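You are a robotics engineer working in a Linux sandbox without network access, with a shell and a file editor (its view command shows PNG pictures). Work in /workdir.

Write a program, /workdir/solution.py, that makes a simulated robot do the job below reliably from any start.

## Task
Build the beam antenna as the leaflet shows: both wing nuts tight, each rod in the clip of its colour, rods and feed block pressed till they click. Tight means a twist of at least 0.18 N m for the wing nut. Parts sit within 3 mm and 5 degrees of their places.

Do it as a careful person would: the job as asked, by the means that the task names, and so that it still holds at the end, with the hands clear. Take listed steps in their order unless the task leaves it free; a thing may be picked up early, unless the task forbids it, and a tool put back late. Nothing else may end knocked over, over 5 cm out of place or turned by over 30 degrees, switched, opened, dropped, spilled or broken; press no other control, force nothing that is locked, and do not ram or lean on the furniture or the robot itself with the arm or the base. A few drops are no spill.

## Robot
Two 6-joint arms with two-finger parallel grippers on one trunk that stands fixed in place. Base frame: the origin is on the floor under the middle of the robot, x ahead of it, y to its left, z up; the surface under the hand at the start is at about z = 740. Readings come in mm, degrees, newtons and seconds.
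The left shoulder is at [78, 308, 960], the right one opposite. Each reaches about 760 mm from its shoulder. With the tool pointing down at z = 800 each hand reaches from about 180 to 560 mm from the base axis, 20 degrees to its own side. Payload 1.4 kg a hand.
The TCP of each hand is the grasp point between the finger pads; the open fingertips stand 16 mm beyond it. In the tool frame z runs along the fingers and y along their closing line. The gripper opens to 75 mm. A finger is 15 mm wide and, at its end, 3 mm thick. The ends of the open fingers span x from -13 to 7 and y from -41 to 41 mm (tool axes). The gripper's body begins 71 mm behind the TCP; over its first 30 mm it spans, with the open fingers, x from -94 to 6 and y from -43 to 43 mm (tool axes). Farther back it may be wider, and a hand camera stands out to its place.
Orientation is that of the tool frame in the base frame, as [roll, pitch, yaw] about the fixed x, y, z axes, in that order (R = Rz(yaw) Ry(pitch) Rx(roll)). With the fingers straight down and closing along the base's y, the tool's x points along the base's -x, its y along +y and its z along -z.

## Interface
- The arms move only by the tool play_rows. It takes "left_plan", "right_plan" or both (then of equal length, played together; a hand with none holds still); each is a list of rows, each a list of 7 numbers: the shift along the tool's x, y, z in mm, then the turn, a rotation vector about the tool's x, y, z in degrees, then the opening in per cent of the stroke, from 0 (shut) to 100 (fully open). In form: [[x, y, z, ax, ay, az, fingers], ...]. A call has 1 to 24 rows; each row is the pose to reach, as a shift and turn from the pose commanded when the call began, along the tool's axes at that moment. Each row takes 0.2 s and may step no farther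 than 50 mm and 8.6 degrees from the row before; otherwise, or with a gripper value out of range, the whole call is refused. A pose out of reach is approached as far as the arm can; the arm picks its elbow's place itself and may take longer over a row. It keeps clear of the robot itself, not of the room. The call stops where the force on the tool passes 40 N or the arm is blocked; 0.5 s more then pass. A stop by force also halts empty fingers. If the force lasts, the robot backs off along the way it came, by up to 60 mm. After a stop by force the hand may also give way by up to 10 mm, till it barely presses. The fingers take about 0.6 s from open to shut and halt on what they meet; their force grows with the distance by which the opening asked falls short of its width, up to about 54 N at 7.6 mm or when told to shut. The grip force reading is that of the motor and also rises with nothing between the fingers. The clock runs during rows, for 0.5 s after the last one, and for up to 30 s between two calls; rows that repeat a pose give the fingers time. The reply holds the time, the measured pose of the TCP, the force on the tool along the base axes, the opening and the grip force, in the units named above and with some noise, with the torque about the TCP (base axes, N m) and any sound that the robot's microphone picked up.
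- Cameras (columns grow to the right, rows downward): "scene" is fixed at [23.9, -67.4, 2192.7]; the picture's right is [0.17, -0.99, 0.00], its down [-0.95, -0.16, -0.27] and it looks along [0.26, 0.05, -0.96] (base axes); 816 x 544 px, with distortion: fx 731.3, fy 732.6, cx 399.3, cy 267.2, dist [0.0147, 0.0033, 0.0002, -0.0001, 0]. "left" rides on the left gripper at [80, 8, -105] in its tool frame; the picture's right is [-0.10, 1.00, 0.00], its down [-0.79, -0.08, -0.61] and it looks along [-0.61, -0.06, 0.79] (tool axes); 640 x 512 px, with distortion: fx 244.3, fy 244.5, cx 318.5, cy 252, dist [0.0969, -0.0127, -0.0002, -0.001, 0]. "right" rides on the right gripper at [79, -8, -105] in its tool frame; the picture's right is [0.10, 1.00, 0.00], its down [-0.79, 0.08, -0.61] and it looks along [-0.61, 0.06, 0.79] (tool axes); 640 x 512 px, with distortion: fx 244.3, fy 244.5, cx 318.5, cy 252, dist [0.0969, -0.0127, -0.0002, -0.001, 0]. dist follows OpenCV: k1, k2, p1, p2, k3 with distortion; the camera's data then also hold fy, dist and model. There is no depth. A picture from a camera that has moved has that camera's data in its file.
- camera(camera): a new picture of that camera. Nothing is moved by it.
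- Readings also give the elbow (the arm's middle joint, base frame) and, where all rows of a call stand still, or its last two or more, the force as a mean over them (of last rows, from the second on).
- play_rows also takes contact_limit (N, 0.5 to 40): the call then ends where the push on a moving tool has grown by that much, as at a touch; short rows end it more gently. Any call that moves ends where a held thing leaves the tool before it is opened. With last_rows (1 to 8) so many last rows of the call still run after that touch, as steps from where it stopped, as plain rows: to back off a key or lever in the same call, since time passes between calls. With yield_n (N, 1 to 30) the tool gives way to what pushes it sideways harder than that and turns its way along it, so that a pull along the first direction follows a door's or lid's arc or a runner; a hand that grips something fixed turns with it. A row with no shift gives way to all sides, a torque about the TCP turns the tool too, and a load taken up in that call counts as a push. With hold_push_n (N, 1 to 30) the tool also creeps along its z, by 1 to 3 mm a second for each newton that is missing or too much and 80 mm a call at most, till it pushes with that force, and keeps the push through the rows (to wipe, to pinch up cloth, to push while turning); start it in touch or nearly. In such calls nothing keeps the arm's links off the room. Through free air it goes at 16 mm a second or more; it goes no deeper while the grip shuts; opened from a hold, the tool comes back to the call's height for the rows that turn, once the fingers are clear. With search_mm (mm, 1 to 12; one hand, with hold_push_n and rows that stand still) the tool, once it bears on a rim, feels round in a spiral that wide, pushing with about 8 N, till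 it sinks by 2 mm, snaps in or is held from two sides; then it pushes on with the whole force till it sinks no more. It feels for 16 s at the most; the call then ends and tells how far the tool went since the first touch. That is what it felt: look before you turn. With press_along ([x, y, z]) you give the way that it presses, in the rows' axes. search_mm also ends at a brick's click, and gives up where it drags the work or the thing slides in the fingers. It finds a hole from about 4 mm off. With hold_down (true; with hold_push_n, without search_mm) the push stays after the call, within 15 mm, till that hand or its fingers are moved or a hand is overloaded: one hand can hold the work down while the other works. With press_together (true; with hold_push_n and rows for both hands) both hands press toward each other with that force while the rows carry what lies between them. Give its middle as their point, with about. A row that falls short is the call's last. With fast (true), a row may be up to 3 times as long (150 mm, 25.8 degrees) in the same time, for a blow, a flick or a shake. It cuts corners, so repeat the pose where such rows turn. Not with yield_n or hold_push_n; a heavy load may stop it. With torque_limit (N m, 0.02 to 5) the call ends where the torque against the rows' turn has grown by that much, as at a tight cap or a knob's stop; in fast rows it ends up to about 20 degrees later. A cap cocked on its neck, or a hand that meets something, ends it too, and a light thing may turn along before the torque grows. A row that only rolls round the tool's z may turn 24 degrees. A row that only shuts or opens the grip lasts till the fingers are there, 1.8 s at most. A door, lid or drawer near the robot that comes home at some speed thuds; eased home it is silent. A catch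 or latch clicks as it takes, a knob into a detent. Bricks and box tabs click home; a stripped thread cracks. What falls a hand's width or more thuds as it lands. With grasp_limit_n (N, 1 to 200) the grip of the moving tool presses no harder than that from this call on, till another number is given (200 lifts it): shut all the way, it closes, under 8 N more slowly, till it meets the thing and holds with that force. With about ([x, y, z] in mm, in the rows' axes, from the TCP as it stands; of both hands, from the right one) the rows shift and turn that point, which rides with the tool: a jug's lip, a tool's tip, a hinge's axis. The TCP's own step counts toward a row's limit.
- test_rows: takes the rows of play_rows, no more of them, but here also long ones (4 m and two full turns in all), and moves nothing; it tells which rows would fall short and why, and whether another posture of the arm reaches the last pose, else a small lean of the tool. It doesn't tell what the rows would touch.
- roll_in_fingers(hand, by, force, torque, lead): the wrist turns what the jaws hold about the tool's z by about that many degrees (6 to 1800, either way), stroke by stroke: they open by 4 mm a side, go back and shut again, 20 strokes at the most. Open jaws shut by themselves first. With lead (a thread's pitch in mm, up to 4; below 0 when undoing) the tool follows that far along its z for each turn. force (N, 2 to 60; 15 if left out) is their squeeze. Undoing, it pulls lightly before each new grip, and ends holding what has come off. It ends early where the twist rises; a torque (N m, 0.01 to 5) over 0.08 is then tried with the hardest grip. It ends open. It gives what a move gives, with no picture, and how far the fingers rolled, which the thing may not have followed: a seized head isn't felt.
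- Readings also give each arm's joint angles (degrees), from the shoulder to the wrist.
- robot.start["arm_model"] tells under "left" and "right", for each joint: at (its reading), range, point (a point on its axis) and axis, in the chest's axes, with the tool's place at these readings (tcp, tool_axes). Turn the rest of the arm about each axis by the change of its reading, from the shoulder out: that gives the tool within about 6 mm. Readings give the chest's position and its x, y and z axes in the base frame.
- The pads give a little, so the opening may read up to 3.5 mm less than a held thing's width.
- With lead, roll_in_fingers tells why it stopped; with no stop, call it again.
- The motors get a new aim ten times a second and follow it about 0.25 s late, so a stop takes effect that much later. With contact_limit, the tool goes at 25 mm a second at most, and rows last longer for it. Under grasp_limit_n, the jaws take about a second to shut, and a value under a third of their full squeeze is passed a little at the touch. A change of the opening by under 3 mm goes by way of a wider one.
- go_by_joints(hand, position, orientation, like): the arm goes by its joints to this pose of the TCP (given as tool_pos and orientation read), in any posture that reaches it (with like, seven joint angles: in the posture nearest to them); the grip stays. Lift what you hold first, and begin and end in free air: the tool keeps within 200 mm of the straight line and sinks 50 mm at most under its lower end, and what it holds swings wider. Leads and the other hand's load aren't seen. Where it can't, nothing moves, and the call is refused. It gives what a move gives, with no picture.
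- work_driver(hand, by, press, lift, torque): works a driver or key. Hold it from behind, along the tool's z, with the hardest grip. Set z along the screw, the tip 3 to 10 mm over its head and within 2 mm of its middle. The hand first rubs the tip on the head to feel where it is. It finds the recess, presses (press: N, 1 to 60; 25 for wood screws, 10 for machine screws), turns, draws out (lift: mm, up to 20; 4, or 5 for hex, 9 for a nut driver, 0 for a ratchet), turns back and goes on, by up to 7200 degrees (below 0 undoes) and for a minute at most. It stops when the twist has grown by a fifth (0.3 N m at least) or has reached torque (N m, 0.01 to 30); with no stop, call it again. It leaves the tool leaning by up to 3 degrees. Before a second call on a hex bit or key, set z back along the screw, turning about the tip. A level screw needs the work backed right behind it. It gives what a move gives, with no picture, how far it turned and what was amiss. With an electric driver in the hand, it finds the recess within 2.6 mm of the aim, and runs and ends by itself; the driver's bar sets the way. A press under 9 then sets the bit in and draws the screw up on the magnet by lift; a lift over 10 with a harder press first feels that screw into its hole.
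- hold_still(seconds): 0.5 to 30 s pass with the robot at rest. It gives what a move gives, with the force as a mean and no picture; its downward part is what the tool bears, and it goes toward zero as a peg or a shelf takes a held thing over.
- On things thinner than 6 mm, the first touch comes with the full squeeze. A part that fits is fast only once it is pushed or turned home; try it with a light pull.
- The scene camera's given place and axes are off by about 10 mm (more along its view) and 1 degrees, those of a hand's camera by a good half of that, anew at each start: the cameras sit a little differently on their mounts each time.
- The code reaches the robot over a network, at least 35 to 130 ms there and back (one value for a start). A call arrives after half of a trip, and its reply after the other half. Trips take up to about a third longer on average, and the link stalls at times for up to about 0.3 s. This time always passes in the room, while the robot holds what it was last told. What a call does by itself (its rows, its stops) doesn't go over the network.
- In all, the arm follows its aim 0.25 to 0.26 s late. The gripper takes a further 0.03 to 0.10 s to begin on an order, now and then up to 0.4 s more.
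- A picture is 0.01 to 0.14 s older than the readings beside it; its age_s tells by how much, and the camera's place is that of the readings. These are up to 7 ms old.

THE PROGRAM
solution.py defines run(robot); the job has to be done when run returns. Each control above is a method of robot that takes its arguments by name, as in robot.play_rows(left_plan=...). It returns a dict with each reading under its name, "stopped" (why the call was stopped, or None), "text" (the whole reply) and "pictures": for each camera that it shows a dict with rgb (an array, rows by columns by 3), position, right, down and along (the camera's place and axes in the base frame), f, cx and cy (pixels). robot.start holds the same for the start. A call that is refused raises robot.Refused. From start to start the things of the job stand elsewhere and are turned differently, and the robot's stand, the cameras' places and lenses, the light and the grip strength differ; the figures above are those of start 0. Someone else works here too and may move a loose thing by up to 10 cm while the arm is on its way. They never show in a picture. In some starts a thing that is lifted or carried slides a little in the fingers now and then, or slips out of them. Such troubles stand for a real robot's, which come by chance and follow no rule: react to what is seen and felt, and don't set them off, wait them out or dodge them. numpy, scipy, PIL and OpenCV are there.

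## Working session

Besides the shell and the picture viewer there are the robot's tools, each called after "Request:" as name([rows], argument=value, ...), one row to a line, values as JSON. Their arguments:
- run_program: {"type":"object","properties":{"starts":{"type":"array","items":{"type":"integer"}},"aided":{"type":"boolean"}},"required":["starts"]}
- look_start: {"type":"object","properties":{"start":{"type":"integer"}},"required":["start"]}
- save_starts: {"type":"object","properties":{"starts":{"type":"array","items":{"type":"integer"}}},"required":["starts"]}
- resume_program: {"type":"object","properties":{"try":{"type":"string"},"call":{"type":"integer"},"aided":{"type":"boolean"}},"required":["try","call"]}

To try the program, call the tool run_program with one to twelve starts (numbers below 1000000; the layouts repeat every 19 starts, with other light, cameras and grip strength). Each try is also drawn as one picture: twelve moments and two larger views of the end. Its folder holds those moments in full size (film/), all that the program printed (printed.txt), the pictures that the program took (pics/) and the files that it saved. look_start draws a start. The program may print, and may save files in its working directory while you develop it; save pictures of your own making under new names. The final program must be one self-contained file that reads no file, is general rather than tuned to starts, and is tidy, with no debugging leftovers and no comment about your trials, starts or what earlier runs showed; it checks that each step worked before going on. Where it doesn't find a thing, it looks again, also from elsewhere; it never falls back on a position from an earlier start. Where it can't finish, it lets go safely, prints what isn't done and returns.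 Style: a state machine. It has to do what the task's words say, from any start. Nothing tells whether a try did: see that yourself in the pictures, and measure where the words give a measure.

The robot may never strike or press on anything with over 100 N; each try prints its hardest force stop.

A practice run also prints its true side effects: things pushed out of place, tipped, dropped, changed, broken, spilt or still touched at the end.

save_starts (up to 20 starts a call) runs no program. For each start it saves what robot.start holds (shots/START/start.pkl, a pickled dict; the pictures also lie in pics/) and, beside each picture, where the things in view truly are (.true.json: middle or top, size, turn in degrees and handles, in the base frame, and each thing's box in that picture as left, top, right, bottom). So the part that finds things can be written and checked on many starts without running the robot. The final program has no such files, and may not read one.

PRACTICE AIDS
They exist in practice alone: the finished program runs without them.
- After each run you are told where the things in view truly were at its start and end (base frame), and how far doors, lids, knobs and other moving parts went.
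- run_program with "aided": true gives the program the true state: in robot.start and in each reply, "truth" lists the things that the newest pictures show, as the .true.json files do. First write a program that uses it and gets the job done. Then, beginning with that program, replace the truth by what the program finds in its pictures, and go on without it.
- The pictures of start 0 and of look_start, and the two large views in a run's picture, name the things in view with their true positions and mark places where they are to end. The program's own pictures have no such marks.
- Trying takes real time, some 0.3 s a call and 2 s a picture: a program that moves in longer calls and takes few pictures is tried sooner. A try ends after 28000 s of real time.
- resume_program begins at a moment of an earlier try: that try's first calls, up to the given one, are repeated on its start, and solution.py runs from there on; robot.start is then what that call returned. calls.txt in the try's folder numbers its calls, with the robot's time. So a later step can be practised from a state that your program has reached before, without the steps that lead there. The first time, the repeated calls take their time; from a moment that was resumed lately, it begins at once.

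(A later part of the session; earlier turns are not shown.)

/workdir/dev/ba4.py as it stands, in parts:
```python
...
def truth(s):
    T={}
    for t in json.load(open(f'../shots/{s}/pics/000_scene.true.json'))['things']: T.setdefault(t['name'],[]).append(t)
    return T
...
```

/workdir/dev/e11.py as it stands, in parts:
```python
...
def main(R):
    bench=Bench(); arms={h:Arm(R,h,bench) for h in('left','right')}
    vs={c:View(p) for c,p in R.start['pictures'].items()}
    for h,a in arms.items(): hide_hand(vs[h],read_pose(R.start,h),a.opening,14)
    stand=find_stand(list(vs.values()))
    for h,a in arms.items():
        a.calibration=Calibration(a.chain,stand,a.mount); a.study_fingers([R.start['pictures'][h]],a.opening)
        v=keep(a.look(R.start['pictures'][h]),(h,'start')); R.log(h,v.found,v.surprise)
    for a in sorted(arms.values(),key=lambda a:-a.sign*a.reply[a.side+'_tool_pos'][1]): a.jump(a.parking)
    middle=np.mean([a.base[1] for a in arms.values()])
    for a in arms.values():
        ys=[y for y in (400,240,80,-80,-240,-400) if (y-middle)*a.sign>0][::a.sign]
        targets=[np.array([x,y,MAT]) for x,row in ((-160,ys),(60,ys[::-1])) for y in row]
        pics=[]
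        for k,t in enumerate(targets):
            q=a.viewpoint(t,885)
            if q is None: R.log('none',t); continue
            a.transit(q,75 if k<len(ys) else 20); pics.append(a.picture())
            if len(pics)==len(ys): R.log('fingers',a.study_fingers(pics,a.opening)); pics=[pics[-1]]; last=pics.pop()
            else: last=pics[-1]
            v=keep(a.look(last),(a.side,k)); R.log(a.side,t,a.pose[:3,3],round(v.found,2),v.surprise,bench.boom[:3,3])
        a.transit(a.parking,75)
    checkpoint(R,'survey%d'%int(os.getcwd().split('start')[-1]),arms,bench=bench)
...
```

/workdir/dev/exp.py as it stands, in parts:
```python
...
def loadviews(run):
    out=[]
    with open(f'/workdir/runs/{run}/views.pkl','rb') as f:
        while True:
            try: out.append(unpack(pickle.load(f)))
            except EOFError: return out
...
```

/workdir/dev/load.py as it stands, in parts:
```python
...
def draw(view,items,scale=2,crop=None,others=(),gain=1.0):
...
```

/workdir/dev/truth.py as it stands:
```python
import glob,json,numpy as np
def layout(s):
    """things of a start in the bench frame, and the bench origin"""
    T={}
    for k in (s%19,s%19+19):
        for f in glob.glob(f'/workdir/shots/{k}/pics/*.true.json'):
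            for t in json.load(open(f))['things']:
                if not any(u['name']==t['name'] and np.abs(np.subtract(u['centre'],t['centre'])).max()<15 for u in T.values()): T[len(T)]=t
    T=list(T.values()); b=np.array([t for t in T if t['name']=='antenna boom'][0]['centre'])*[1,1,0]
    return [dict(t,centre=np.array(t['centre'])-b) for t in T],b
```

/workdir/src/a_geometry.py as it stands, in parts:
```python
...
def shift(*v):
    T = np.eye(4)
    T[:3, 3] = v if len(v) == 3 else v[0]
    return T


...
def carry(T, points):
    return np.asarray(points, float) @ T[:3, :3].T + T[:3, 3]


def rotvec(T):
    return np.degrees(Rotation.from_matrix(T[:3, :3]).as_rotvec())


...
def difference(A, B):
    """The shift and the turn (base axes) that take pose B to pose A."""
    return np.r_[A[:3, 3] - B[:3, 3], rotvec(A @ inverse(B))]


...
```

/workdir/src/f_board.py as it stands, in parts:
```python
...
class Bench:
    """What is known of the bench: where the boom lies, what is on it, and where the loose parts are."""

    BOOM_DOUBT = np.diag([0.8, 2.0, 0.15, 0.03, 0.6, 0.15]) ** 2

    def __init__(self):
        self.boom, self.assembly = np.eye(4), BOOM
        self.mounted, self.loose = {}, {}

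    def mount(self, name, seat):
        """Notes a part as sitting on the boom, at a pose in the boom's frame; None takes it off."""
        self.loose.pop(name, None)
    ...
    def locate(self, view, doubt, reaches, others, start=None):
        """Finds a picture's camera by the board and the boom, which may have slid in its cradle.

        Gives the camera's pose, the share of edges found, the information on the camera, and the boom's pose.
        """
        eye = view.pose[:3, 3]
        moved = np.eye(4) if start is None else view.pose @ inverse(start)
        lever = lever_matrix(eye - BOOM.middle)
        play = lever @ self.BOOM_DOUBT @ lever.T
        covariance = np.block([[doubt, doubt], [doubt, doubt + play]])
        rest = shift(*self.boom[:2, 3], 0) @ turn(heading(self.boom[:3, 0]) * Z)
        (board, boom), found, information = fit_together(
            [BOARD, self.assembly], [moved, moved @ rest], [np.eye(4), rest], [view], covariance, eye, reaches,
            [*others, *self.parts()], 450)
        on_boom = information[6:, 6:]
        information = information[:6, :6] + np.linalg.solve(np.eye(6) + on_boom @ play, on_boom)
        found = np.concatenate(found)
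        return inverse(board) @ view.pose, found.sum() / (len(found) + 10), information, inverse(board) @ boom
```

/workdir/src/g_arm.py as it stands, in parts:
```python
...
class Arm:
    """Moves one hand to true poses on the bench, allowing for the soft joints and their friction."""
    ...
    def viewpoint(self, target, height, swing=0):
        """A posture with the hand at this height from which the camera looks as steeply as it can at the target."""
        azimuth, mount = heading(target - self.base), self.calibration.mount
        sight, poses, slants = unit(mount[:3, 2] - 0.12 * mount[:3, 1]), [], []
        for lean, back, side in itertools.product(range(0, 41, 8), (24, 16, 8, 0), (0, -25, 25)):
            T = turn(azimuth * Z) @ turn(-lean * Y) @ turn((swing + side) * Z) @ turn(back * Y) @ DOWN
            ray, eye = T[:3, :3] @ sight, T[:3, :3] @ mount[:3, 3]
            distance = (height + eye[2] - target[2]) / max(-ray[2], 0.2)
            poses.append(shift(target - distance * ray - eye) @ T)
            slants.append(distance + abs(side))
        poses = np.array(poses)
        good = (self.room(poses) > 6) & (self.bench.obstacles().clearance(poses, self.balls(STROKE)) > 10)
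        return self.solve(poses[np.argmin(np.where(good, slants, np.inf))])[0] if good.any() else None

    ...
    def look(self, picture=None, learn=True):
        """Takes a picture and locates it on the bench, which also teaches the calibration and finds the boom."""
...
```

```bash
cd /workdir; python - <<'EOF'
s=open('src/f_board.py').read()
s=s.replace("rest = shift(*self.boom[:2, 3], 0) @","rest = shift(carry(self.boom, BOOM.middle) * [1, 1, 0]) @").replace("[0.8, 2.0, 0.15, 0.03, 0.6, 0.15]","[0.6, 1.5, 0.1, 0.02, 0.2, 0.1]")
open('src/f_board.py','w').write(s)
s=open('dev/e11.py').read()
s=s.replace("bench.boom[:3,3]","carry(bench.boom,BOOM.middle)-BOOM.middle")
open('dev/e11.py','w').write(s)
EOF
cd dev; cat > t2.py <<'EOF'
from exp import *
vs=loadviews('021_start0')
b=Bench(); ims=[]
for v in vs:
    b.boom=np.eye(4); t=time.time()
    pose,f,I,boom=b.locate(v,np.diag([1,1,1,.2,.2,.2])**2,(7,4,2),[])
    print(v.note,round(f,2),difference(pose,v.pose),carry(boom,BOOM.middle)-BOOM.middle,rotvec(boom),round(time.time()-t,2))
cv2.imwrite('../v/s.png',np.vstack([np.hstack([draw(vs[i],[],.8) for i in r]) for r in ((2,3,4),(7,6,5))]))
EOF
python t2.py
```

```text
('left', 'start') 0.82 [ 0.03 -0.02  0.03  0.    0.01  0.  ] [-0.02 -0.12 -0.  ] [-0.   -0.03  0.03] 0.04
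('right', 'start') 0.81 [ 0.07 -0.04 -0.04  0.    0.02  0.01] [-0.26  0.05 -0.01] [-0.   -0.04  0.02] 0.03
('left', 0) 0.85 [ 0.14  0.07  0.06 -0.    0.02 -0.02] [ 0.07 -0.16 -0.01] [-0.   -0.03  0.02] 0.02
('left', 1) 0.58 [ 0.2   0.28  1.05 -0.14  0.06  0.02] [ 0.09 -0.38  0.01] [-0.   -0.03 -0.01] 0.02
('left', 2) 0.81 [-0.25 -1.12 -0.98  0.26 -0.07  0.01] [ 0.07 -0.01 -0.  ] [-0.   -0.03  0.01] 0.02
('left', 3) 0.79 [-0.45 -0.2  -0.05  0.03 -0.1  -0.  ] [0.03 0.01 0.01] [-0.    0.04 -0.04] 0.03
('left', 4) 0.81 [-0.52 -0.16 -0.13  0.03 -0.13  0.03] [ 0.02 -0.26 -0.01] [-0.    0.1  -0.01] 0.03
('left', 5) 0.85 [-0.34  0.06 -0.12 -0.03 -0.07  0.04] [ 0.03 -0.21  0.  ] [ 0.    0.05 -0.  ] 0.03
('right', 0) 0.86 [-0.04 -0.08 -0.16  0.03 -0.01 -0.  ] [ 0.05 -0.04 -0.  ] [ 0.   -0.03 -0.01] 0.03
('right', 1) 0.82 [-0.28 -0.25  0.05  0.06 -0.08 -0.05] [-0.2  -0.36 -0.01] [-0.   -0.02  0.01] 0.02
('right', 2) 0.83 [-0.07 -0.03 -0.05  0.01 -0.01  0.  ] [-0.05  0.    0.01] [-0.   -0.03 -0.01] 0.03
('right', 3) 0.78 [ 0.1  -0.01  0.05 -0.01  0.02  0.02] [ 0.03 -0.04 -0.01] [ 0.   -0.02  0.02] 0.03
('right', 4) 0.81 [ 0.02  0.25  0.13 -0.05  0.02  0.01] [0.08 0.06 0.01] [ 0.   -0.01 -0.01] 0.03
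('right', 5) 0.83 [-0.01 -0.12 -0.08  0.03 -0.    0.  ] [ 0.07 -0.02 -0.  ] [ 0.    0.03 -0.01] 0.03
```

View /workdir/v/s.png

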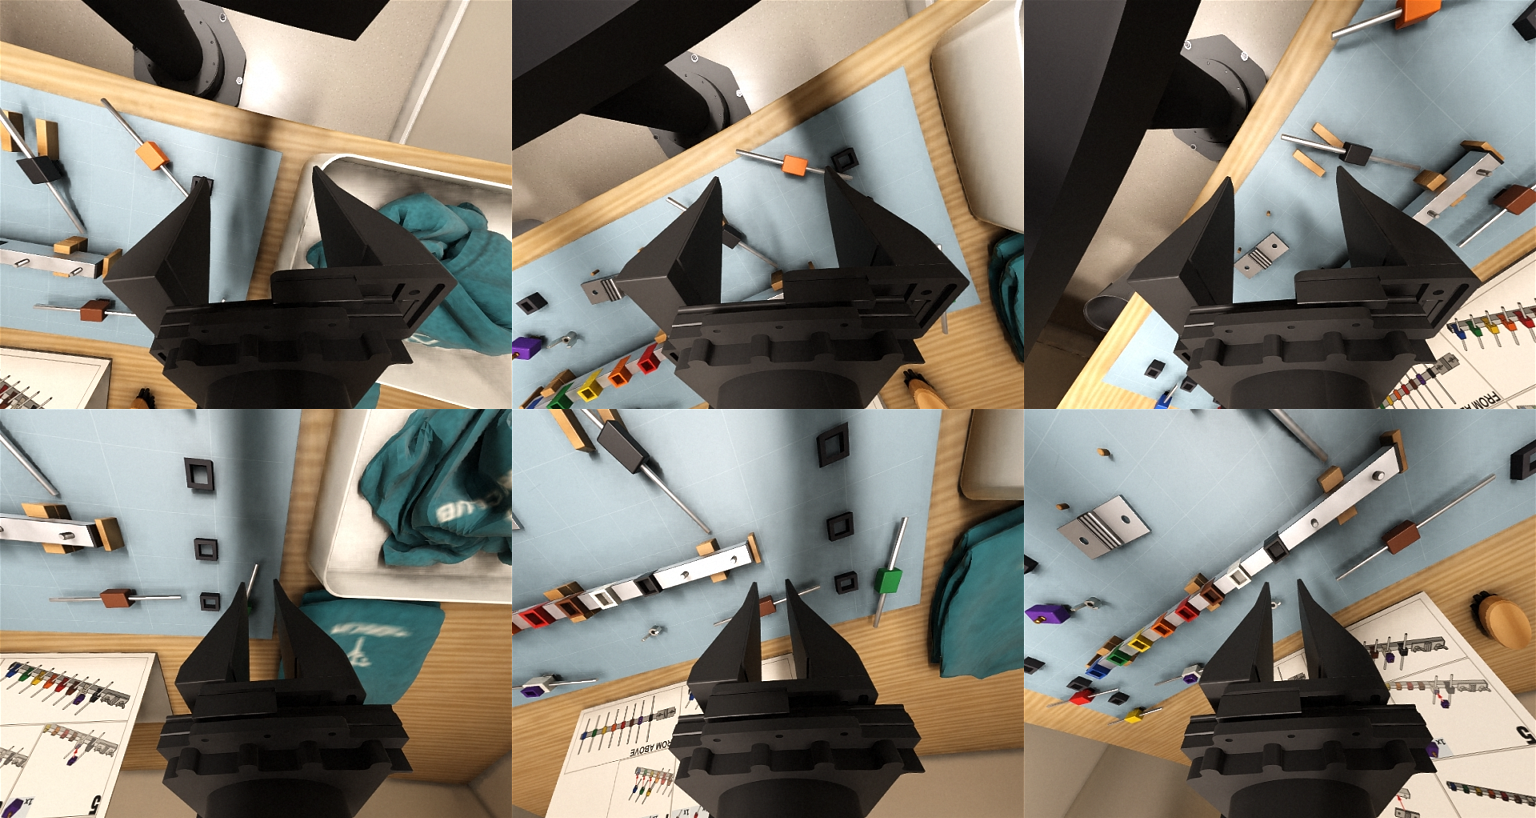

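```bash
cd /workdir; sed -i 's/unit(mount\[:3, 2\] - 0.12 \* mount\[:3, 1\])/unit(mount[:3, 2] - 0.38 * mount[:3, 1])/; s/(24, 16, 8, 0), (0, -25, 25)/(6, 0), (0, -25, 25)/' src/g_arm.py; sed -i 's/((-160,ys),(60,ys\[::-1\]))/((-150,ys),(70,ys[::-1]))/; s/75 if k<len(ys) else 20/45 if k<len(ys) else 10/' dev/e11.py
```

```text
(no output)
```

Request:
run_program(starts=[0,1,2,3,5,6,7,8,9,10,15,17])

```text
start 0: the program ran to its end; ended at 46 s after 28 calls; force stops 0; side effects: none; picture: runs/022_start0/film.png
truly, at the start (base frame, mm): mast bracket middle [349.0, -61.0, 758.0], turned 78.0 degrees; black antenna rod middle [350.0, 131.0, 768.0], turned 112.0 degrees; white antenna rod middle [565.0, -177.0, 768.0], turned 167.0 degrees; brown antenna rod middle [536.0, 197.0, 764.0], turned 5.0 degrees; red antenna rod middle [492.0, -386.0, 764.0], turned -18.0 degrees; orange antenna rod middle [305.0, 249.0, 764.0], turned 140.0 degrees; yellow antenna rod middle [593.0, -388.0, 764.0], turned 168.0 degrees; green antenna rod middle [547.0, 352.0, 764.0], turned -104.0 degrees; blue antenna rod middle [382.0, -430.0, 764.0], turned -177.0 degrees; purple feed block middle [369.0, -215.0, 767.0], turned 140.0 degrees; wing nut middle [532.0, 28.0, 762.0], turned 104.0 degrees; wing nut middle [389.0, -168.0, 762.0], turned 59.0 degrees; teal t-shirt middle [379.0, 585.0, 778.0], its own corners (two of the hem, then the upper outer ends) [[388.0, 707.0, 746.0], [369.0, 559.0, 745.0], [436.0, 579.0, 745.0], [403.0, 623.0, 750.0]], the middle of its top edge [405.0, 628.0, 770.0], 18% lying open; laundry basket middle [375.0, 590.0, 780.0], turned -90.0 degrees; antenna boom middle [460.0, -30.0, 782.0], turned -90.0 degrees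; beam antenna work board middle [435.0, -30.0, 759.0], turned -90.0 degrees
truly, at the end (base frame, mm): mast bracket middle [349.0, -61.0, 758.0], turned 78.0 degrees; black antenna rod middle [350.0, 131.0, 768.0], turned 112.0 degrees; white antenna rod middle [565.0, -177.0, 768.0], turned 167.0 degrees; brown antenna rod middle [536.0, 197.0, 764.0], turned 5.0 degrees; red antenna rod middle [492.0, -386.0, 764.0], turned -18.0 degrees; orange antenna rod middle [305.0, 249.0, 764.0], turned 140.0 degrees; yellow antenna rod middle [593.0, -388.0, 764.0], turned 168.0 degrees; green antenna rod middle [547.0, 352.0, 764.0], turned -104.0 degrees; blue antenna rod middle [382.0, -430.0, 764.0], turned -177.0 degrees; purple feed block middle [369.0, -215.0, 767.0], turned 140.0 degrees; wing nut middle [532.0, 28.0, 762.0], turned 104.0 degrees; wing nut middle [389.0, -168.0, 762.0], turned 59.0 degrees; teal t-shirt middle [379.0, 585.0, 778.0], its own corners (two of the hem, then the upper outer ends) [[388.0, 707.0, 746.0], [369.0, 559.0, 745.0], [436.0, 579.0, 745.0], [403.0, 623.0, 750.0]], the middle of its top edge [405.0, 628.0, 770.0], 18% lying open; laundry basket middle [375.0, 590.0, 780.0], turned -90.0 degrees; folded teal t-shirt middle [638.0, 519.0, 771.0], turned -89.0 degrees
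checkpoint survey0 28
cpu 6 t 46.1

start 1: the program ran to its end; ended at 46 s after 28 calls; force stops 0; side effects: none; picture: runs/022_start1/film.png
truly, at the start (base frame, mm): mast bracket middle [425.0, 64.0, 758.0], turned -20.0 degrees; black antenna rod middle [500.0, 208.0, 768.0], turned 0.0 degrees; white antenna rod middle [421.0, -575.0, 757.0], turned 16.0 degrees; brown antenna rod middle [723.0, 187.0, 752.0], turned -15.0 degrees; red antenna rod middle [536.0, -489.0, 762.0], turned 22.0 degrees; orange antenna rod middle [395.0, 236.0, 764.0], turned -138.0 degrees; yellow antenna rod middle [495.0, -307.0, 764.0], turned 157.0 degrees; green antenna rod middle [570.0, 208.0, 768.0], turned 0.0 degrees; blue antenna rod middle [349.0, -503.0, 752.0], turned -170.0 degrees; purple feed block middle [665.0, -422.0, 767.0], turned -3.0 degrees; wing nut middle [345.0, 29.0, 750.0], turned -36.0 degrees; wing nut middle [405.0, -354.0, 762.0], turned -174.0 degrees; antenna boom middle [560.0, -130.0, 782.0], turned -90.0 degrees; beam antenna work board middle [535.0, -130.0, 759.0], turned -90.0 degrees
truly, at the end (base frame, mm): mast bracket middle [425.0, 64.0, 758.0], turned -20.0 degrees; black antenna rod middle [500.0, 208.0, 768.0], turned 0.0 degrees; white antenna rod middle [421.0, -575.0, 757.0], turned 16.0 degrees; brown antenna rod middle [723.0, 187.0, 752.0], turned -15.0 degrees; red antenna rod middle [536.0, -489.0, 762.0], turned 22.0 degrees; orange antenna rod middle [395.0, 236.0, 764.0], turned -138.0 degrees; yellow antenna rod middle [495.0, -307.0, 764.0], turned 157.0 degrees; green antenna rod middle [570.0, 208.0, 768.0], turned 0.0 degrees; blue antenna rod middle [349.0, -503.0, 752.0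], turned -170.0 degrees; purple feed block middle [665.0, -422.0, 767.0], turned -3.0 degrees; wing nut middle [345.0, 29.0, 750.0], turned -36.0 degrees; wing nut middle [405.0, -354.0, 762.0], turned -174.0 degrees; teal t-shirt middle [479.0, 485.0, 778.0], its own corners (two of the hem, then the upper outer ends) [[488.0, 607.0, 746.0], [469.0, 459.0, 745.0], [536.0, 479.0, 745.0], [503.0, 523.0, 750.0]], the middle of its top edge [505.0, 527.0, 770.0], 18% lying open; laundry basket middle [475.0, 490.0, 780.0], turned -90.0 degrees
checkpoint survey1 28
cpu 4 t 45.6

start 2: the program ran to its end; ended at 47 s after 28 calls; force stops 0; side effects: none; picture: runs/022_start2/film.png
truly, at the start (base frame, mm): mast bracket middle [430.0, -113.0, 758.0], turned -107.0 degrees; black antenna rod middle [450.0, 158.0, 768.0], turned 0.0 degrees; white antenna rod middle [329.0, -516.0, 768.0], turned 14.0 degrees; brown antenna rod middle [545.0, 150.0, 764.0], turned -6.0 degrees; red antenna rod middle [449.0, -585.0, 764.0], turned 164.0 degrees; orange antenna rod middle [697.0, 145.0, 750.0], turned 133.0 degrees; yellow antenna rod middle [637.0, -187.0, 764.0], turned 179.0 degrees; green antenna rod middle [330.0, 185.0, 764.0], turned 153.0 degrees; blue antenna rod middle [393.0, -375.0, 764.0], turned -88.0 degrees; purple feed block middle [558.0, -491.0, 762.0], turned 133.0 degrees; wing nut middle [559.0, -173.0, 762.0], turned -52.0 degrees; wing nut middle [514.0, -461.0, 762.0], turned 36.0 degrees; antenna boom middle [510.0, -180.0, 782.0], turned -90.0 degrees; beam antenna work board middle [485.0, -180.0, 759.0], turned -90.0 degrees
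truly, at the end (base frame, mm): black antenna rod middle [450.0, 158.0, 768.0], turned 0.0 degrees; white antenna rod middle [329.0, -516.0, 768.0], turned 14.0 degrees; brown antenna rod middle [545.0, 150.0, 764.0], turned -6.0 degrees; red antenna rod middle [449.0, -585.0, 764.0], turned 164.0 degrees; orange antenna rod middle [697.0, 145.0, 750.0], turned 133.0 degrees; yellow antenna rod middle [637.0, -187.0, 764.0], turned 179.0 degrees; green antenna rod middle [330.0, 185.0, 764.0], turned 153.0 degrees; blue antenna rod middle [393.0, -375.0, 764.0], turned -88.0 degrees; purple feed block middle [558.0, -491.0, 762.0], turned 133.0 degrees; wing nut middle [559.0, -173.0, 762.0], turned -52.0 degrees; wing nut middle [514.0, -461.0, 762.0], turned 36.0 degrees; teal t-shirt middle [429.0, 435.0, 778.0], its own corners (two of the hem, then the upper outer ends) [[438.0, 557.0, 746.0], [419.0, 409.0, 745.0], [486.0, 429.0, 745.0], [453.0, 473.0, 750.0]], the middle of its top edge [455.0, 478.0, 770.0], 18% lying open; laundry basket middle [425.0, 440.0, 780.0], turned -90.0 degrees; antenna boom middle [510.0, -180.0, 782.0], turned -90.0 degrees; beam antenna work board middle [485.0, -180.0, 759.0], turned -90.0 degrees
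checkpoint survey2 28
cpu 6 t 46.7

start 3: the program ran to its end; ended at 46 s after 28 calls; force stops 0; side effects: none; picture: runs/022_start3/film.png
truly, at the start (base frame, mm): mast bracket middle [382.0, -5.0, 758.0], turned 64.0 degrees; black antenna rod middle [400.0, 258.0, 768.0], turned 0.0 degrees; white antenna rod middle [627.0, -375.0, 756.0], turned 144.0 degrees; brown antenna rod middle [559.0, 118.0, 764.0], turned -172.0 degrees; red antenna rod middle [356.0, -522.0, 754.0], turned 13.0 degrees; orange antenna rod middle [334.0, 234.0, 765.0], turned 25.0 degrees; yellow antenna rod middle [303.0, -344.0, 764.0], turned -174.0 degrees; green antenna rod middle [518.0, 281.0, 764.0], turned -118.0 degrees; blue antenna rod middle [401.0, -284.0, 764.0], turned -4.0 degrees; purple feed block middle [359.0, -401.0, 767.0], turned -123.0 degrees; wing nut middle [233.0, -329.0, 750.0], turned -115.0 degrees; wing nut middle [401.0, 95.0, 762.0], turned -47.0 degrees; antenna boom middle [460.0, -80.0, 782.0], turned -90.0 degrees; beam antenna work board middle [435.0, -80.0, 759.0], turned -90.0 degrees
truly, at the end (base frame, mm): mast bracket middle [382.0, -5.0, 758.0], turned 64.0 degrees; black antenna rod middle [400.0, 258.0, 768.0], turned 0.0 degrees; white antenna rod middle [627.0, -375.0, 756.0], turned 144.0 degrees; brown antenna rod middle [559.0, 118.0, 764.0], turned -172.0 degrees; red antenna rod middle [356.0, -522.0, 754.0], turned 13.0 degrees; orange antenna rod middle [334.0, 234.0, 765.0], turned 25.0 degrees; yellow antenna rod middle [303.0, -344.0, 764.0], turned -174.0 degrees; green antenna rod middle [518.0, 281.0, 764.0], turned -118.0 degrees; blue antenna rod middle [401.0, -284.0, 764.0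], turned -4.0 degrees; purple feed block middle [359.0, -401.0, 767.0], turned -123.0 degrees; wing nut middle [233.0, -329.0, 750.0], turned -115.0 degrees; wing nut middle [401.0, 95.0, 762.0], turned -47.0 degrees; teal t-shirt middle [379.0, 535.0, 778.0], its own corners (two of the hem, then the upper outer ends) [[388.0, 657.0, 746.0], [369.0, 509.0, 745.0], [436.0, 529.0, 745.0], [403.0, 573.0, 750.0]], the middle of its top edge [405.0, 578.0, 770.0], 18% lying open; laundry basket middle [375.0, 540.0, 780.0], turned -90.0 degrees; folded teal t-shirt middle [638.0, 469.0, 771.0], turned -89.0 degrees; folded teal t-shirt middle [635.0, 472.0, 750.0], turned -91.0 degrees
checkpoint survey3 28
cpu 4 t 46.0

start 5: the program ran to its end; ended at 44 s after 28 calls; force stops 0; side effects: none; picture: runs/022_start5/film.png
truly, at the start (base frame, mm): mast bracket middle [305.0, 102.0, 758.0], turned 139.0 degrees; black antenna rod middle [580.0, 237.0, 764.0], turned -180.0 degrees; white antenna rod middle [356.0, -390.0, 768.0], turned -174.0 degrees; brown antenna rod middle [516.0, 320.0, 764.0], turned -4.0 degrees; red antenna rod middle [453.0, -386.0, 764.0], turned -8.0 degrees; orange antenna rod middle [347.0, 267.0, 764.0], turned -71.0 degrees; yellow antenna rod middle [613.0, -256.0, 762.0], turned 114.0 degrees; green antenna rod middle [470.0, 358.0, 768.0], turned 0.0 degrees; blue antenna rod middle [273.0, -219.0, 764.0], turned 174.0 degrees; purple feed block middle [244.0, -347.0, 755.0], turned 133.0 degrees; wing nut middle [524.0, -124.0, 762.0], turned 13.0 degrees; wing nut middle [403.0, 96.0, 762.0], turned 151.0 degrees; antenna boom middle [460.0, 20.0, 782.0], turned -90.0 degrees; beam antenna work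 board middle [435.0, 20.0, 759.0], turned -90.0 degrees
truly, at the end (base frame, mm): mast bracket middle [305.0, 102.0, 758.0], turned 139.0 degrees; black antenna rod middle [580.0, 237.0, 764.0], turned -180.0 degrees; white antenna rod middle [356.0, -390.0, 768.0], turned -174.0 degrees; brown antenna rod middle [516.0, 320.0, 764.0], turned -4.0 degrees; red antenna rod middle [453.0, -386.0, 764.0], turned -8.0 degrees; orange antenna rod middle [347.0, 267.0, 764.0], turned -71.0 degrees; yellow antenna rod middle [613.0, -256.0, 762.0], turned 114.0 degrees; green antenna rod middle [470.0, 358.0, 768.0], turned 0.0 degrees; blue antenna rod middle [273.0, -219.0, 764.0], turned 174.0 degrees; purple feed block middle [244.0, -347.0, 755.0], turned 133.0 degrees; wing nut middle [524.0, -124.0, 762.0], turned 13.0 degrees; teal t-shirt middle [379.0, 635.0, 778.0], its own corners (two of the hem, then the upper outer ends) [[388.0, 757.0, 746.0], [369.0, 609.0, 745.0], [436.0, 629.0, 745.0], [403.0, 673.0, 750.0]], the middle of its top edge [405.0, 678.0, 770.0], 18% lying open; laundry basket middle [375.0, 640.0, 780.0], turned -90.0 degrees; folded teal t-shirt middle [638.0, 569.0, 771.0], turned -89.0 degrees
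checkpoint survey5 28
cpu 4 t 44.2

start 6: the program ran to its end; ended at 48 s after 28 calls; force stops 0; side effects: none; picture: runs/022_start6/film.png
truly, at the start (base frame, mm): mast bracket middle [612.0, 226.0, 758.0], turned 67.0 degrees; black antenna rod middle [404.0, 534.0, 764.0], turned -169.0 degrees; white antenna rod middle [363.0, 136.0, 768.0], turned 94.0 degrees; brown antenna rod middle [559.0, 540.0, 764.0], turned -110.0 degrees; red antenna rod middle [551.0, -230.0, 750.0], turned 86.0 degrees; orange antenna rod middle [376.0, 420.0, 764.0], turned -79.0 degrees; yellow antenna rod middle [593.0, 58.0, 764.0], turned 143.0 degrees; green antenna rod middle [292.0, 547.0, 752.0], turned -177.0 degrees; blue antenna rod middle [461.0, -77.0, 764.0], turned -2.0 degrees; purple feed block middle [297.0, 236.0, 755.0], turned 22.0 degrees; wing nut middle [632.0, 340.0, 762.0], turned 75.0 degrees; wing nut middle [550.0, 311.0, 762.0], turned -139.0 degrees; antenna boom middle [510.0, 220.0, 782.0], turned -90.0 degrees; beam antenna work board middle [485.0, 220.0, 759.0], turned -90.0 degrees
truly, at the end (base frame, mm): mast bracket middle [612.0, 226.0, 758.0], turned 67.0 degrees; black antenna rod middle [404.0, 534.0, 764.0], turned -169.0 degrees; white antenna rod middle [363.0, 136.0, 768.0], turned 94.0 degrees; brown antenna rod middle [559.0, 540.0, 764.0], turned -110.0 degrees; red antenna rod middle [551.0, -230.0, 750.0], turned 86.0 degrees; orange antenna rod middle [376.0, 420.0, 764.0], turned -79.0 degrees; yellow antenna rod middle [593.0, 58.0, 764.0], turned 143.0 degrees; green antenna rod middle [292.0, 547.0, 752.0], turned -177.0 degrees; blue antenna rod middle [461.0, -77.0, 764.0],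 turned -2.0 degrees; purple feed block middle [297.0, 236.0, 755.0], turned 22.0 degrees; wing nut middle [632.0, 340.0, 762.0], turned 75.0 degrees; wing nut middle [550.0, 311.0, 762.0], turned -139.0 degrees; antenna boom middle [510.0, 220.0, 782.0], turned -90.0 degrees; beam antenna work board middle [485.0, 220.0, 759.0], turned -90.0 degrees
checkpoint survey6 28
cpu 6 t 47.8

start 7: the program ran to its end; ended at 48 s after 28 calls; force stops 0; side effects: none; picture: runs/022_start7/film.png
truly, at the start (base frame, mm): mast bracket middle [375.0, 170.0, 758.0], turned 25.0 degrees; black antenna rod middle [406.0, 340.0, 762.0], turned -149.0 degrees; white antenna rod middle [272.0, -197.0, 768.0], turned 173.0 degrees; brown antenna rod middle [579.0, 302.0, 762.0], turned 162.0 degrees; red antenna rod middle [516.0, -293.0, 764.0], turned 88.0 degrees; orange antenna rod middle [275.0, 240.0, 764.0], turned 168.0 degrees; yellow antenna rod middle [596.0, -398.0, 764.0], turned 158.0 degrees; green antenna rod middle [470.0, 308.0, 768.0], turned 0.0 degrees; blue antenna rod middle [352.0, -445.0, 764.0], turned -22.0 degrees; purple feed block middle [580.0, -214.0, 767.0], turned -144.0 degrees; wing nut middle [329.0, 71.0, 762.0], turned -135.0 degrees; wing nut middle [412.0, -87.0, 762.0], turned 149.0 degrees; antenna boom middle [460.0, -30.0, 782.0], turned -90.0 degrees; beam antenna work board middle [435.0, -30.0, 759.0], turned -90.0 degrees
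truly, at the end (base frame, mm): mast bracket middle [375.0, 170.0, 758.0], turned 25.0 degrees; black antenna rod middle [406.0, 340.0, 762.0], turned -149.0 degrees; white antenna rod middle [272.0, -197.0, 768.0], turned 173.0 degrees; brown antenna rod middle [579.0, 302.0, 762.0], turned 162.0 degrees; red antenna rod middle [516.0, -293.0, 764.0], turned 88.0 degrees; orange antenna rod middle [275.0, 240.0, 764.0], turned 168.0 degrees; yellow antenna rod middle [596.0, -398.0, 764.0], turned 158.0 degrees; green antenna rod middle [470.0, 308.0, 768.0], turned 0.0 degrees; blue antenna rod middle [352.0, -445.0, 764.0], turned -22.0 degrees; purple feed block middle [580.0, -214.0, 767.0], turned -144.0 degrees; wing nut middle [329.0, 71.0, 762.0], turned -135.0 degrees; wing nut middle [412.0, -87.0, 762.0], turned 149.0 degrees; teal t-shirt middle [379.0, 585.0, 778.0], its own corners (two of the hem, then the upper outer ends) [[388.0, 707.0, 746.0], [369.0, 559.0, 745.0], [436.0, 579.0, 745.0], [403.0, 623.0, 750.0]], the middle of its top edge [405.0, 628.0, 770.0], 18% lying open; laundry basket middle [375.0, 590.0, 780.0], turned -90.0 degrees; folded teal t-shirt middle [638.0, 519.0, 771.0], turned -89.0 degrees; folded teal t-shirt middle [635.0, 522.0, 750.0], turned -91.0 degrees
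checkpoint survey7 28
cpu 7 t 47.6

start 8: the program ran to its end; ended at 45 s after 28 calls; force stops 0; side effects: none; picture: runs/022_start8/film.png
truly, at the start (base frame, mm): mast bracket middle [368.0, 6.0, 758.0], turned 79.0 degrees; black antenna rod middle [400.0, 208.0, 768.0], turned 0.0 degrees; white antenna rod middle [252.0, -332.0, 756.0], turned 175.0 degrees; brown antenna rod middle [581.0, 266.0, 764.0], turned -89.0 degrees; red antenna rod middle [587.0, -486.0, 764.0], turned 170.0 degrees; orange antenna rod middle [296.0, 168.0, 764.0], turned 20.0 degrees; yellow antenna rod middle [385.0, -552.0, 764.0], turned 95.0 degrees; green antenna rod middle [434.0, 189.0, 762.0], turned -170.0 degrees; blue antenna rod middle [415.0, -434.0, 762.0], turned 25.0 degrees; purple feed block middle [287.0, -450.0, 767.0], turned -165.0 degrees; wing nut middle [528.0, -113.0, 762.0], turned 44.0 degrees; wing nut middle [246.0, -78.0, 750.0], turned 15.0 degrees; antenna boom middle [460.0, -130.0, 782.0], turned -90.0 degrees; beam antenna work board middle [435.0, -130.0, 759.0], turned -90.0 degrees
truly, at the end (base frame, mm): mast bracket middle [368.0, 6.0, 758.0], turned 79.0 degrees; black antenna rod middle [400.0, 208.0, 768.0], turned 0.0 degrees; white antenna rod middle [252.0, -332.0, 756.0], turned 175.0 degrees; brown antenna rod middle [581.0, 266.0, 764.0], turned -89.0 degrees; red antenna rod middle [587.0, -486.0, 764.0], turned 170.0 degrees; orange antenna rod middle [296.0, 168.0, 764.0], turned 20.0 degrees; yellow antenna rod middle [385.0, -552.0, 764.0], turned 95.0 degrees; green antenna rod middle [434.0, 189.0, 762.0], turned -170.0 degrees; blue antenna rod middle [415.0, -434.0, 762.0],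 turned 25.0 degrees; purple feed block middle [287.0, -450.0, 767.0], turned -165.0 degrees; wing nut middle [528.0, -113.0, 762.0], turned 44.0 degrees; wing nut middle [246.0, -78.0, 750.0], turned 15.0 degrees; teal t-shirt middle [379.0, 485.0, 778.0], its own corners (two of the hem, then the upper outer ends) [[388.0, 607.0, 746.0], [369.0, 459.0, 745.0], [436.0, 479.0, 745.0], [403.0, 523.0, 750.0]], the middle of its top edge [405.0, 528.0, 770.0], 18% lying open; laundry basket middle [375.0, 490.0, 780.0], turned -90.0 degrees; antenna boom middle [460.0, -130.0, 782.0], turned -90.0 degrees; folded teal t-shirt middle [638.0, 419.0, 771.0], turned -89.0 degrees
checkpoint survey8 28
cpu 4 t 45.3

start 9: the program ran to its end; ended at 44 s after 28 calls; force stops 0; side effects: none; picture: runs/022_start9/film.png
truly, at the start (base frame, mm): mast bracket middle [399.0, 230.0, 758.0], turned 2.0 degrees; black antenna rod middle [407.0, 381.0, 763.0], turned 176.0 degrees; white antenna rod middle [372.0, -188.0, 768.0], turned -76.0 degrees; brown antenna rod middle [608.0, 274.0, 764.0], turned 17.0 degrees; red antenna rod middle [644.0, -341.0, 764.0], turned -170.0 degrees; orange antenna rod middle [290.0, 173.0, 750.0], turned 178.0 degrees; yellow antenna rod middle [463.0, -372.0, 764.0], turned 9.0 degrees; green antenna rod middle [587.0, 391.0, 764.0], turned -79.0 degrees; blue antenna rod middle [569.0, -127.0, 764.0], turned -21.0 degrees; purple feed block middle [341.0, -392.0, 767.0], turned -34.0 degrees; wing nut middle [629.0, 78.0, 762.0], turned -37.0 degrees; wing nut middle [446.0, 168.0, 762.0], turned 71.0 degrees; teal t-shirt middle [429.0, 635.0, 778.0], its own corners (two of the hem, then the upper outer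 ends) [[438.0, 757.0, 746.0], [419.0, 609.0, 745.0], [486.0, 629.0, 745.0], [453.0, 673.0, 750.0]], the middle of its top edge [455.0, 678.0, 770.0], 18% lying open; laundry basket middle [425.0, 640.0, 780.0], turned -90.0 degrees; antenna boom middle [510.0, 20.0, 782.0], turned -90.0 degrees; beam antenna work board middle [485.0, 20.0, 759.0], turned -90.0 degrees
truly, at the end (base frame, mm): mast bracket middle [399.0, 230.0, 758.0], turned 2.0 degrees; black antenna rod middle [407.0, 381.0, 763.0], turned 176.0 degrees; white antenna rod middle [372.0, -188.0, 768.0], turned -76.0 degrees; brown antenna rod middle [608.0, 274.0, 764.0], turned 17.0 degrees; red antenna rod middle [644.0, -341.0, 764.0], turned -170.0 degrees; orange antenna rod middle [290.0, 173.0, 750.0], turned 178.0 degrees; yellow antenna rod middle [463.0, -372.0, 764.0], turned 9.0 degrees; green antenna rod middle [587.0, 391.0, 764.0], turned -79.0 degrees; blue antenna rod middle [569.0, -127.0, 764.0], turned -21.0 degrees; purple feed block middle [341.0, -392.0, 767.0], turned -34.0 degrees; wing nut middle [629.0, 78.0, 762.0], turned -37.0 degrees; wing nut middle [446.0, 168.0, 762.0], turned 71.0 degrees; teal t-shirt middle [429.0, 635.0, 778.0], its own corners (two of the hem, then the upper outer ends) [[438.0, 757.0, 746.0], [419.0, 609.0, 745.0], [486.0, 629.0, 745.0], [453.0, 673.0, 750.0]], the middle of its top edge [455.0, 678.0, 770.0], 18% lying open; laundry basket middle [425.0, 640.0, 780.0], turned -90.0 degrees
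checkpoint survey9 28
cpu 4 t 43.8

start 10: the program ran to its end; ended at 47 s after 28 calls; force stops 0; side effects: none; picture: runs/022_start10/film.png
truly, at the start (base frame, mm): mast bracket middle [371.0, -109.0, 758.0], turned 4.0 degrees; black antenna rod middle [552.0, 261.0, 764.0], turned 9.0 degrees; white antenna rod middle [639.0, -366.0, 750.0], turned -160.0 degrees; brown antenna rod middle [291.0, 365.0, 762.0], turned 21.0 degrees; red antenna rod middle [616.0, -243.0, 754.0], turned 84.0 degrees; orange antenna rod middle [346.0, 197.0, 764.0], turned -81.0 degrees; yellow antenna rod middle [241.0, -275.0, 750.0], turned -174.0 degrees; green antenna rod middle [459.0, 413.0, 764.0], turned 92.0 degrees; blue antenna rod middle [339.0, -214.0, 764.0], turned 156.0 degrees; purple feed block middle [503.0, -135.0, 767.0], turned -23.0 degrees; wing nut middle [249.0, 83.0, 745.0], turned 121.0 degrees; wing nut middle [515.0, -54.0, 762.0], turned -94.0 degrees; antenna boom middle [460.0, 20.0, 782.0], turned -90.0 degrees; beam antenna work board middle [435.0, 20.0, 759.0], turned -90.0 degrees
truly, at the end (base frame, mm): mast bracket middle [371.0, -109.0, 758.0], turned 4.0 degrees; black antenna rod middle [552.0, 261.0, 764.0], turned 9.0 degrees; white antenna rod middle [639.0, -366.0, 750.0], turned -160.0 degrees; brown antenna rod middle [291.0, 365.0, 762.0], turned 21.0 degrees; red antenna rod middle [616.0, -243.0, 754.0], turned 84.0 degrees; orange antenna rod middle [346.0, 197.0, 764.0], turned -81.0 degrees; yellow antenna rod middle [241.0, -275.0, 750.0], turned -174.0 degrees; green antenna rod middle [459.0, 413.0, 764.0], turned 92.0 degrees; blue antenna rod middle [339.0, -214.0, 764.0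], turned 156.0 degrees; wing nut middle [249.0, 83.0, 745.0], turned 121.0 degrees; teal t-shirt middle [379.0, 635.0, 778.0], its own corners (two of the hem, then the upper outer ends) [[388.0, 757.0, 746.0], [369.0, 609.0, 745.0], [436.0, 629.0, 745.0], [403.0, 673.0, 750.0]], the middle of its top edge [405.0, 678.0, 770.0], 18% lying open; laundry basket middle [375.0, 640.0, 780.0], turned -90.0 degrees; folded teal t-shirt middle [638.0, 569.0, 771.0], turned -89.0 degrees
checkpoint survey10 28
cpu 5 t 46.6

start 15: the program ran to its end; ended at 45 s after 28 calls; force stops 0; side effects: none; picture: runs/022_start15/film.png
truly, at the start (base frame, mm): mast bracket middle [304.0, -179.0, 753.0], turned -90.0 degrees; black antenna rod middle [408.0, 255.0, 764.0], turned -96.0 degrees; white antenna rod middle [429.0, -424.0, 768.0], turned 65.0 degrees; brown antenna rod middle [646.0, 270.0, 764.0], turned -19.0 degrees; red antenna rod middle [568.0, -196.0, 764.0], turned -18.0 degrees; orange antenna rod middle [549.0, 229.0, 764.0], turned -179.0 degrees; yellow antenna rod middle [578.0, -407.0, 763.0], turned 153.0 degrees; green antenna rod middle [398.0, 144.0, 762.0], turned 103.0 degrees; blue antenna rod middle [448.0, -270.0, 764.0], turned 166.0 degrees; purple feed block middle [461.0, -162.0, 767.0], turned -150.0 degrees; wing nut middle [578.0, 27.0, 762.0], turned 8.0 degrees; wing nut middle [292.0, 165.0, 746.0], turned -70.0 degrees; teal t-shirt middle [429.0, 585.0, 778.0], its own corners (two of the hem, then the upper outer ends) [[438.0, 707.0, 746.0], [419.0, 559.0, 745.0], [486.0, 579.0, 745.0], [453.0, 623.0, 750.0]], the middle of its top edge [455.0, 628.0, 770.0], 18% lying open; laundry basket middle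 [425.0, 590.0, 780.0], turned -90.0 degrees; antenna boom middle [510.0, -30.0, 782.0], turned -90.0 degrees; beam antenna work board middle [485.0, -30.0, 759.0], turned -90.0 degrees
truly, at the end (base frame, mm): mast bracket middle [304.0, -179.0, 753.0], turned -90.0 degrees; black antenna rod middle [408.0, 255.0, 764.0], turned -96.0 degrees; white antenna rod middle [429.0, -424.0, 768.0], turned 65.0 degrees; brown antenna rod middle [646.0, 270.0, 764.0], turned -19.0 degrees; red antenna rod middle [568.0, -196.0, 764.0], turned -18.0 degrees; orange antenna rod middle [549.0, 229.0, 764.0], turned -179.0 degrees; yellow antenna rod middle [578.0, -407.0, 763.0], turned 153.0 degrees; green antenna rod middle [398.0, 144.0, 762.0], turned 103.0 degrees; blue antenna rod middle [448.0, -270.0, 764.0], turned 166.0 degrees; purple feed block middle [461.0, -162.0, 767.0], turned -150.0 degrees; wing nut middle [578.0, 27.0, 762.0], turned 8.0 degrees; teal t-shirt middle [429.0, 585.0, 778.0], its own corners (two of the hem, then the upper outer ends) [[438.0, 707.0, 746.0], [419.0, 559.0, 745.0], [486.0, 579.0, 745.0], [453.0, 623.0, 750.0]], the middle of its top edge [455.0, 628.0, 770.0], 18% lying open; laundry basket middle [425.0, 590.0, 780.0], turned -90.0 degrees
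checkpoint survey15 28
cpu 5 t 45.5

start 17: the program ran to its end; ended at 48 s after 28 calls; force stops 0; side effects: none; picture: runs/022_start17/film.png
truly, at the start (base frame, mm): mast bracket middle [306.0, -137.0, 755.0], turned 103.0 degrees; black antenna rod middle [638.0, 261.0, 764.0], turned 88.0 degrees; white antenna rod middle [351.0, -385.0, 768.0], turned 145.0 degrees; brown antenna rod middle [603.0, 33.0, 764.0], turned 162.0 degrees; red antenna rod middle [607.0, -254.0, 764.0], turned 5.0 degrees; orange antenna rod middle [345.0, 164.0, 764.0], turned -142.0 degrees; yellow antenna rod middle [465.0, -549.0, 764.0], turned 6.0 degrees; green antenna rod middle [610.0, 156.0, 764.0], turned -84.0 degrees; blue antenna rod middle [684.0, -488.0, 752.0], turned -40.0 degrees; purple feed block middle [456.0, -38.0, 767.0], turned 120.0 degrees; wing nut middle [441.0, 16.0, 762.0], turned 167.0 degrees; wing nut middle [412.0, -89.0, 762.0], turned 111.0 degrees; teal t-shirt middle [429.0, 485.0, 778.0], its own corners (two of the hem, then the upper outer ends) [[438.0, 607.0, 746.0], [419.0, 459.0, 745.0], [486.0, 479.0, 745.0], [453.0, 523.0, 750.0]], the middle of its top edge [455.0, 528.0, 770.0], 18% lying open; laundry basket middle [425.0, 490.0, 780.0], turned -90.0 degrees; antenna boom middle [510.0, -130.0, 782.0], turned -90.0 degrees; beam antenna work board middle [485.0, -130.0, 759.0], turned -90.0 degrees
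truly, at the end (base frame, mm): mast bracket middle [306.0, -137.0, 755.0], turned 103.0 degrees; black antenna rod middle [638.0, 261.0, 764.0], turned 88.0 degrees; white antenna rod middle [351.0, -385.0, 768.0], turned 145.0 degrees; brown antenna rod middle [603.0, 33.0, 764.0], turned 162.0 degrees; red antenna rod middle [607.0, -254.0, 764.0], turned 5.0 degrees; yellow antenna rod middle [465.0, -549.0, 764.0], turned 6.0 degrees; green antenna rod middle [610.0, 156.0, 764.0], turned -84.0 degrees; blue antenna rod middle [684.0, -488.0, 752.0], turned -40.0 degrees; purple feed block middle [456.0, -38.0, 767.0], turned 120.0 degrees; teal t-shirt middle [429.0, 485.0, 778.0], its own corners (two of the hem, then the upper outer ends) [[438.0, 607.0, 746.0], [419.0, 459.0, 745.0], [486.0, 479.0, 745.0], [453.0, 523.0, 750.0]], the middle of its top edge [455.0, 528.0, 770.0], 18% lying open; laundry basket middle [425.0, 490.0, 780.0], turned -90.0 degrees
checkpoint survey17 28
cpu 6 t 48.1
```

```bash
cd /workdir; for d in runs/022_start*; do echo $d $(grep -c none $d/log.txt) $(grep -o 'fingers 0\...' $d/log.txt | cut -c9- | xargs) '|' $(grep -v 'fingers\|none' $d/log.txt | sed 's/.*\] \(0\.[0-9]*\) \[.*/\1/' | tail -n +3| cut -c1-4 | xargs); done
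```

```text
runs/022_start0 0 0.80 0.79 0.85 0.84 | 0.86 0.82 0.79 0.75 0.77 0.83 0.84 0.81 0.82 0.79 0.77 0.83
runs/022_start1 0 0.86 0.83 0.85 0.84 | 0.8 0.75 0.77 0.76 0.83 0.81 0.78 0.81 0.73 0.79 0.8 0.85
runs/022_start10 0 0.82 0.82 0.80 0.79 | 0.83 0.79 0.78 0.77 0.74 0.84 0.79 0.73 0.77 0.72 0.73 0.84
runs/022_start15 0 0.79 0.75 0.86 0.84 | 0.74 0.74 0.74 0.71 0.74 0.8 0.85 0.81 0.83 0.81 0.81 0.85
runs/022_start17 0 0.88 0.78 0.78 0.79 | 0.83 0.85 0.83 0.85 0.79 0.77 0.74 0.76 0.71 0.74 0.74 0.87
runs/022_start2 0 0.77 0.79 0.82 0.83 | 0.72 0.77 0.79 0.81 0.85 0.83 0.79 0.83 0.75 0.76 0.81 0.88
runs/022_start3 0 0.79 0.79 0.83 0.80 | 0.73 0.7 0.73 0.74 0.82 0.82 0.79 0.83 0.73 0.77 0.76 0.86
runs/022_start5 0 0.80 0.82 0.86 0.86 | 0.81 0.79 0.79 0.74 0.69 0.67 0.86 0.79 0.85 0.79 0.79 0.83
runs/022_start6 0 0.78 0.83 0.79 0.85 | 0.84 0.81 0.83 0.83 0.81 0.75 0.77 0.77 0.81 0.84 0.82 0.84
runs/022_start7 0 0.78 0.78 0.81 0.84 | 0.75 0.72 0.75 0.73 0.69 0.72 0.78 0.75 0.77 0.75 0.73 0.82
runs/022_start8 0 0.79 0.83 0.82 0.82 | 0.82 0.82 0.83 0.83 0.84 0.83 0.8 0.84 0.76 0.78 0.75 0.85
runs/022_start9 0 0.85 0.85 0.81 0.83 | 0.83 0.82 0.81 0.79 0.81 0.85 0.78 0.73 0.76 0.74 0.77 0.81
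```

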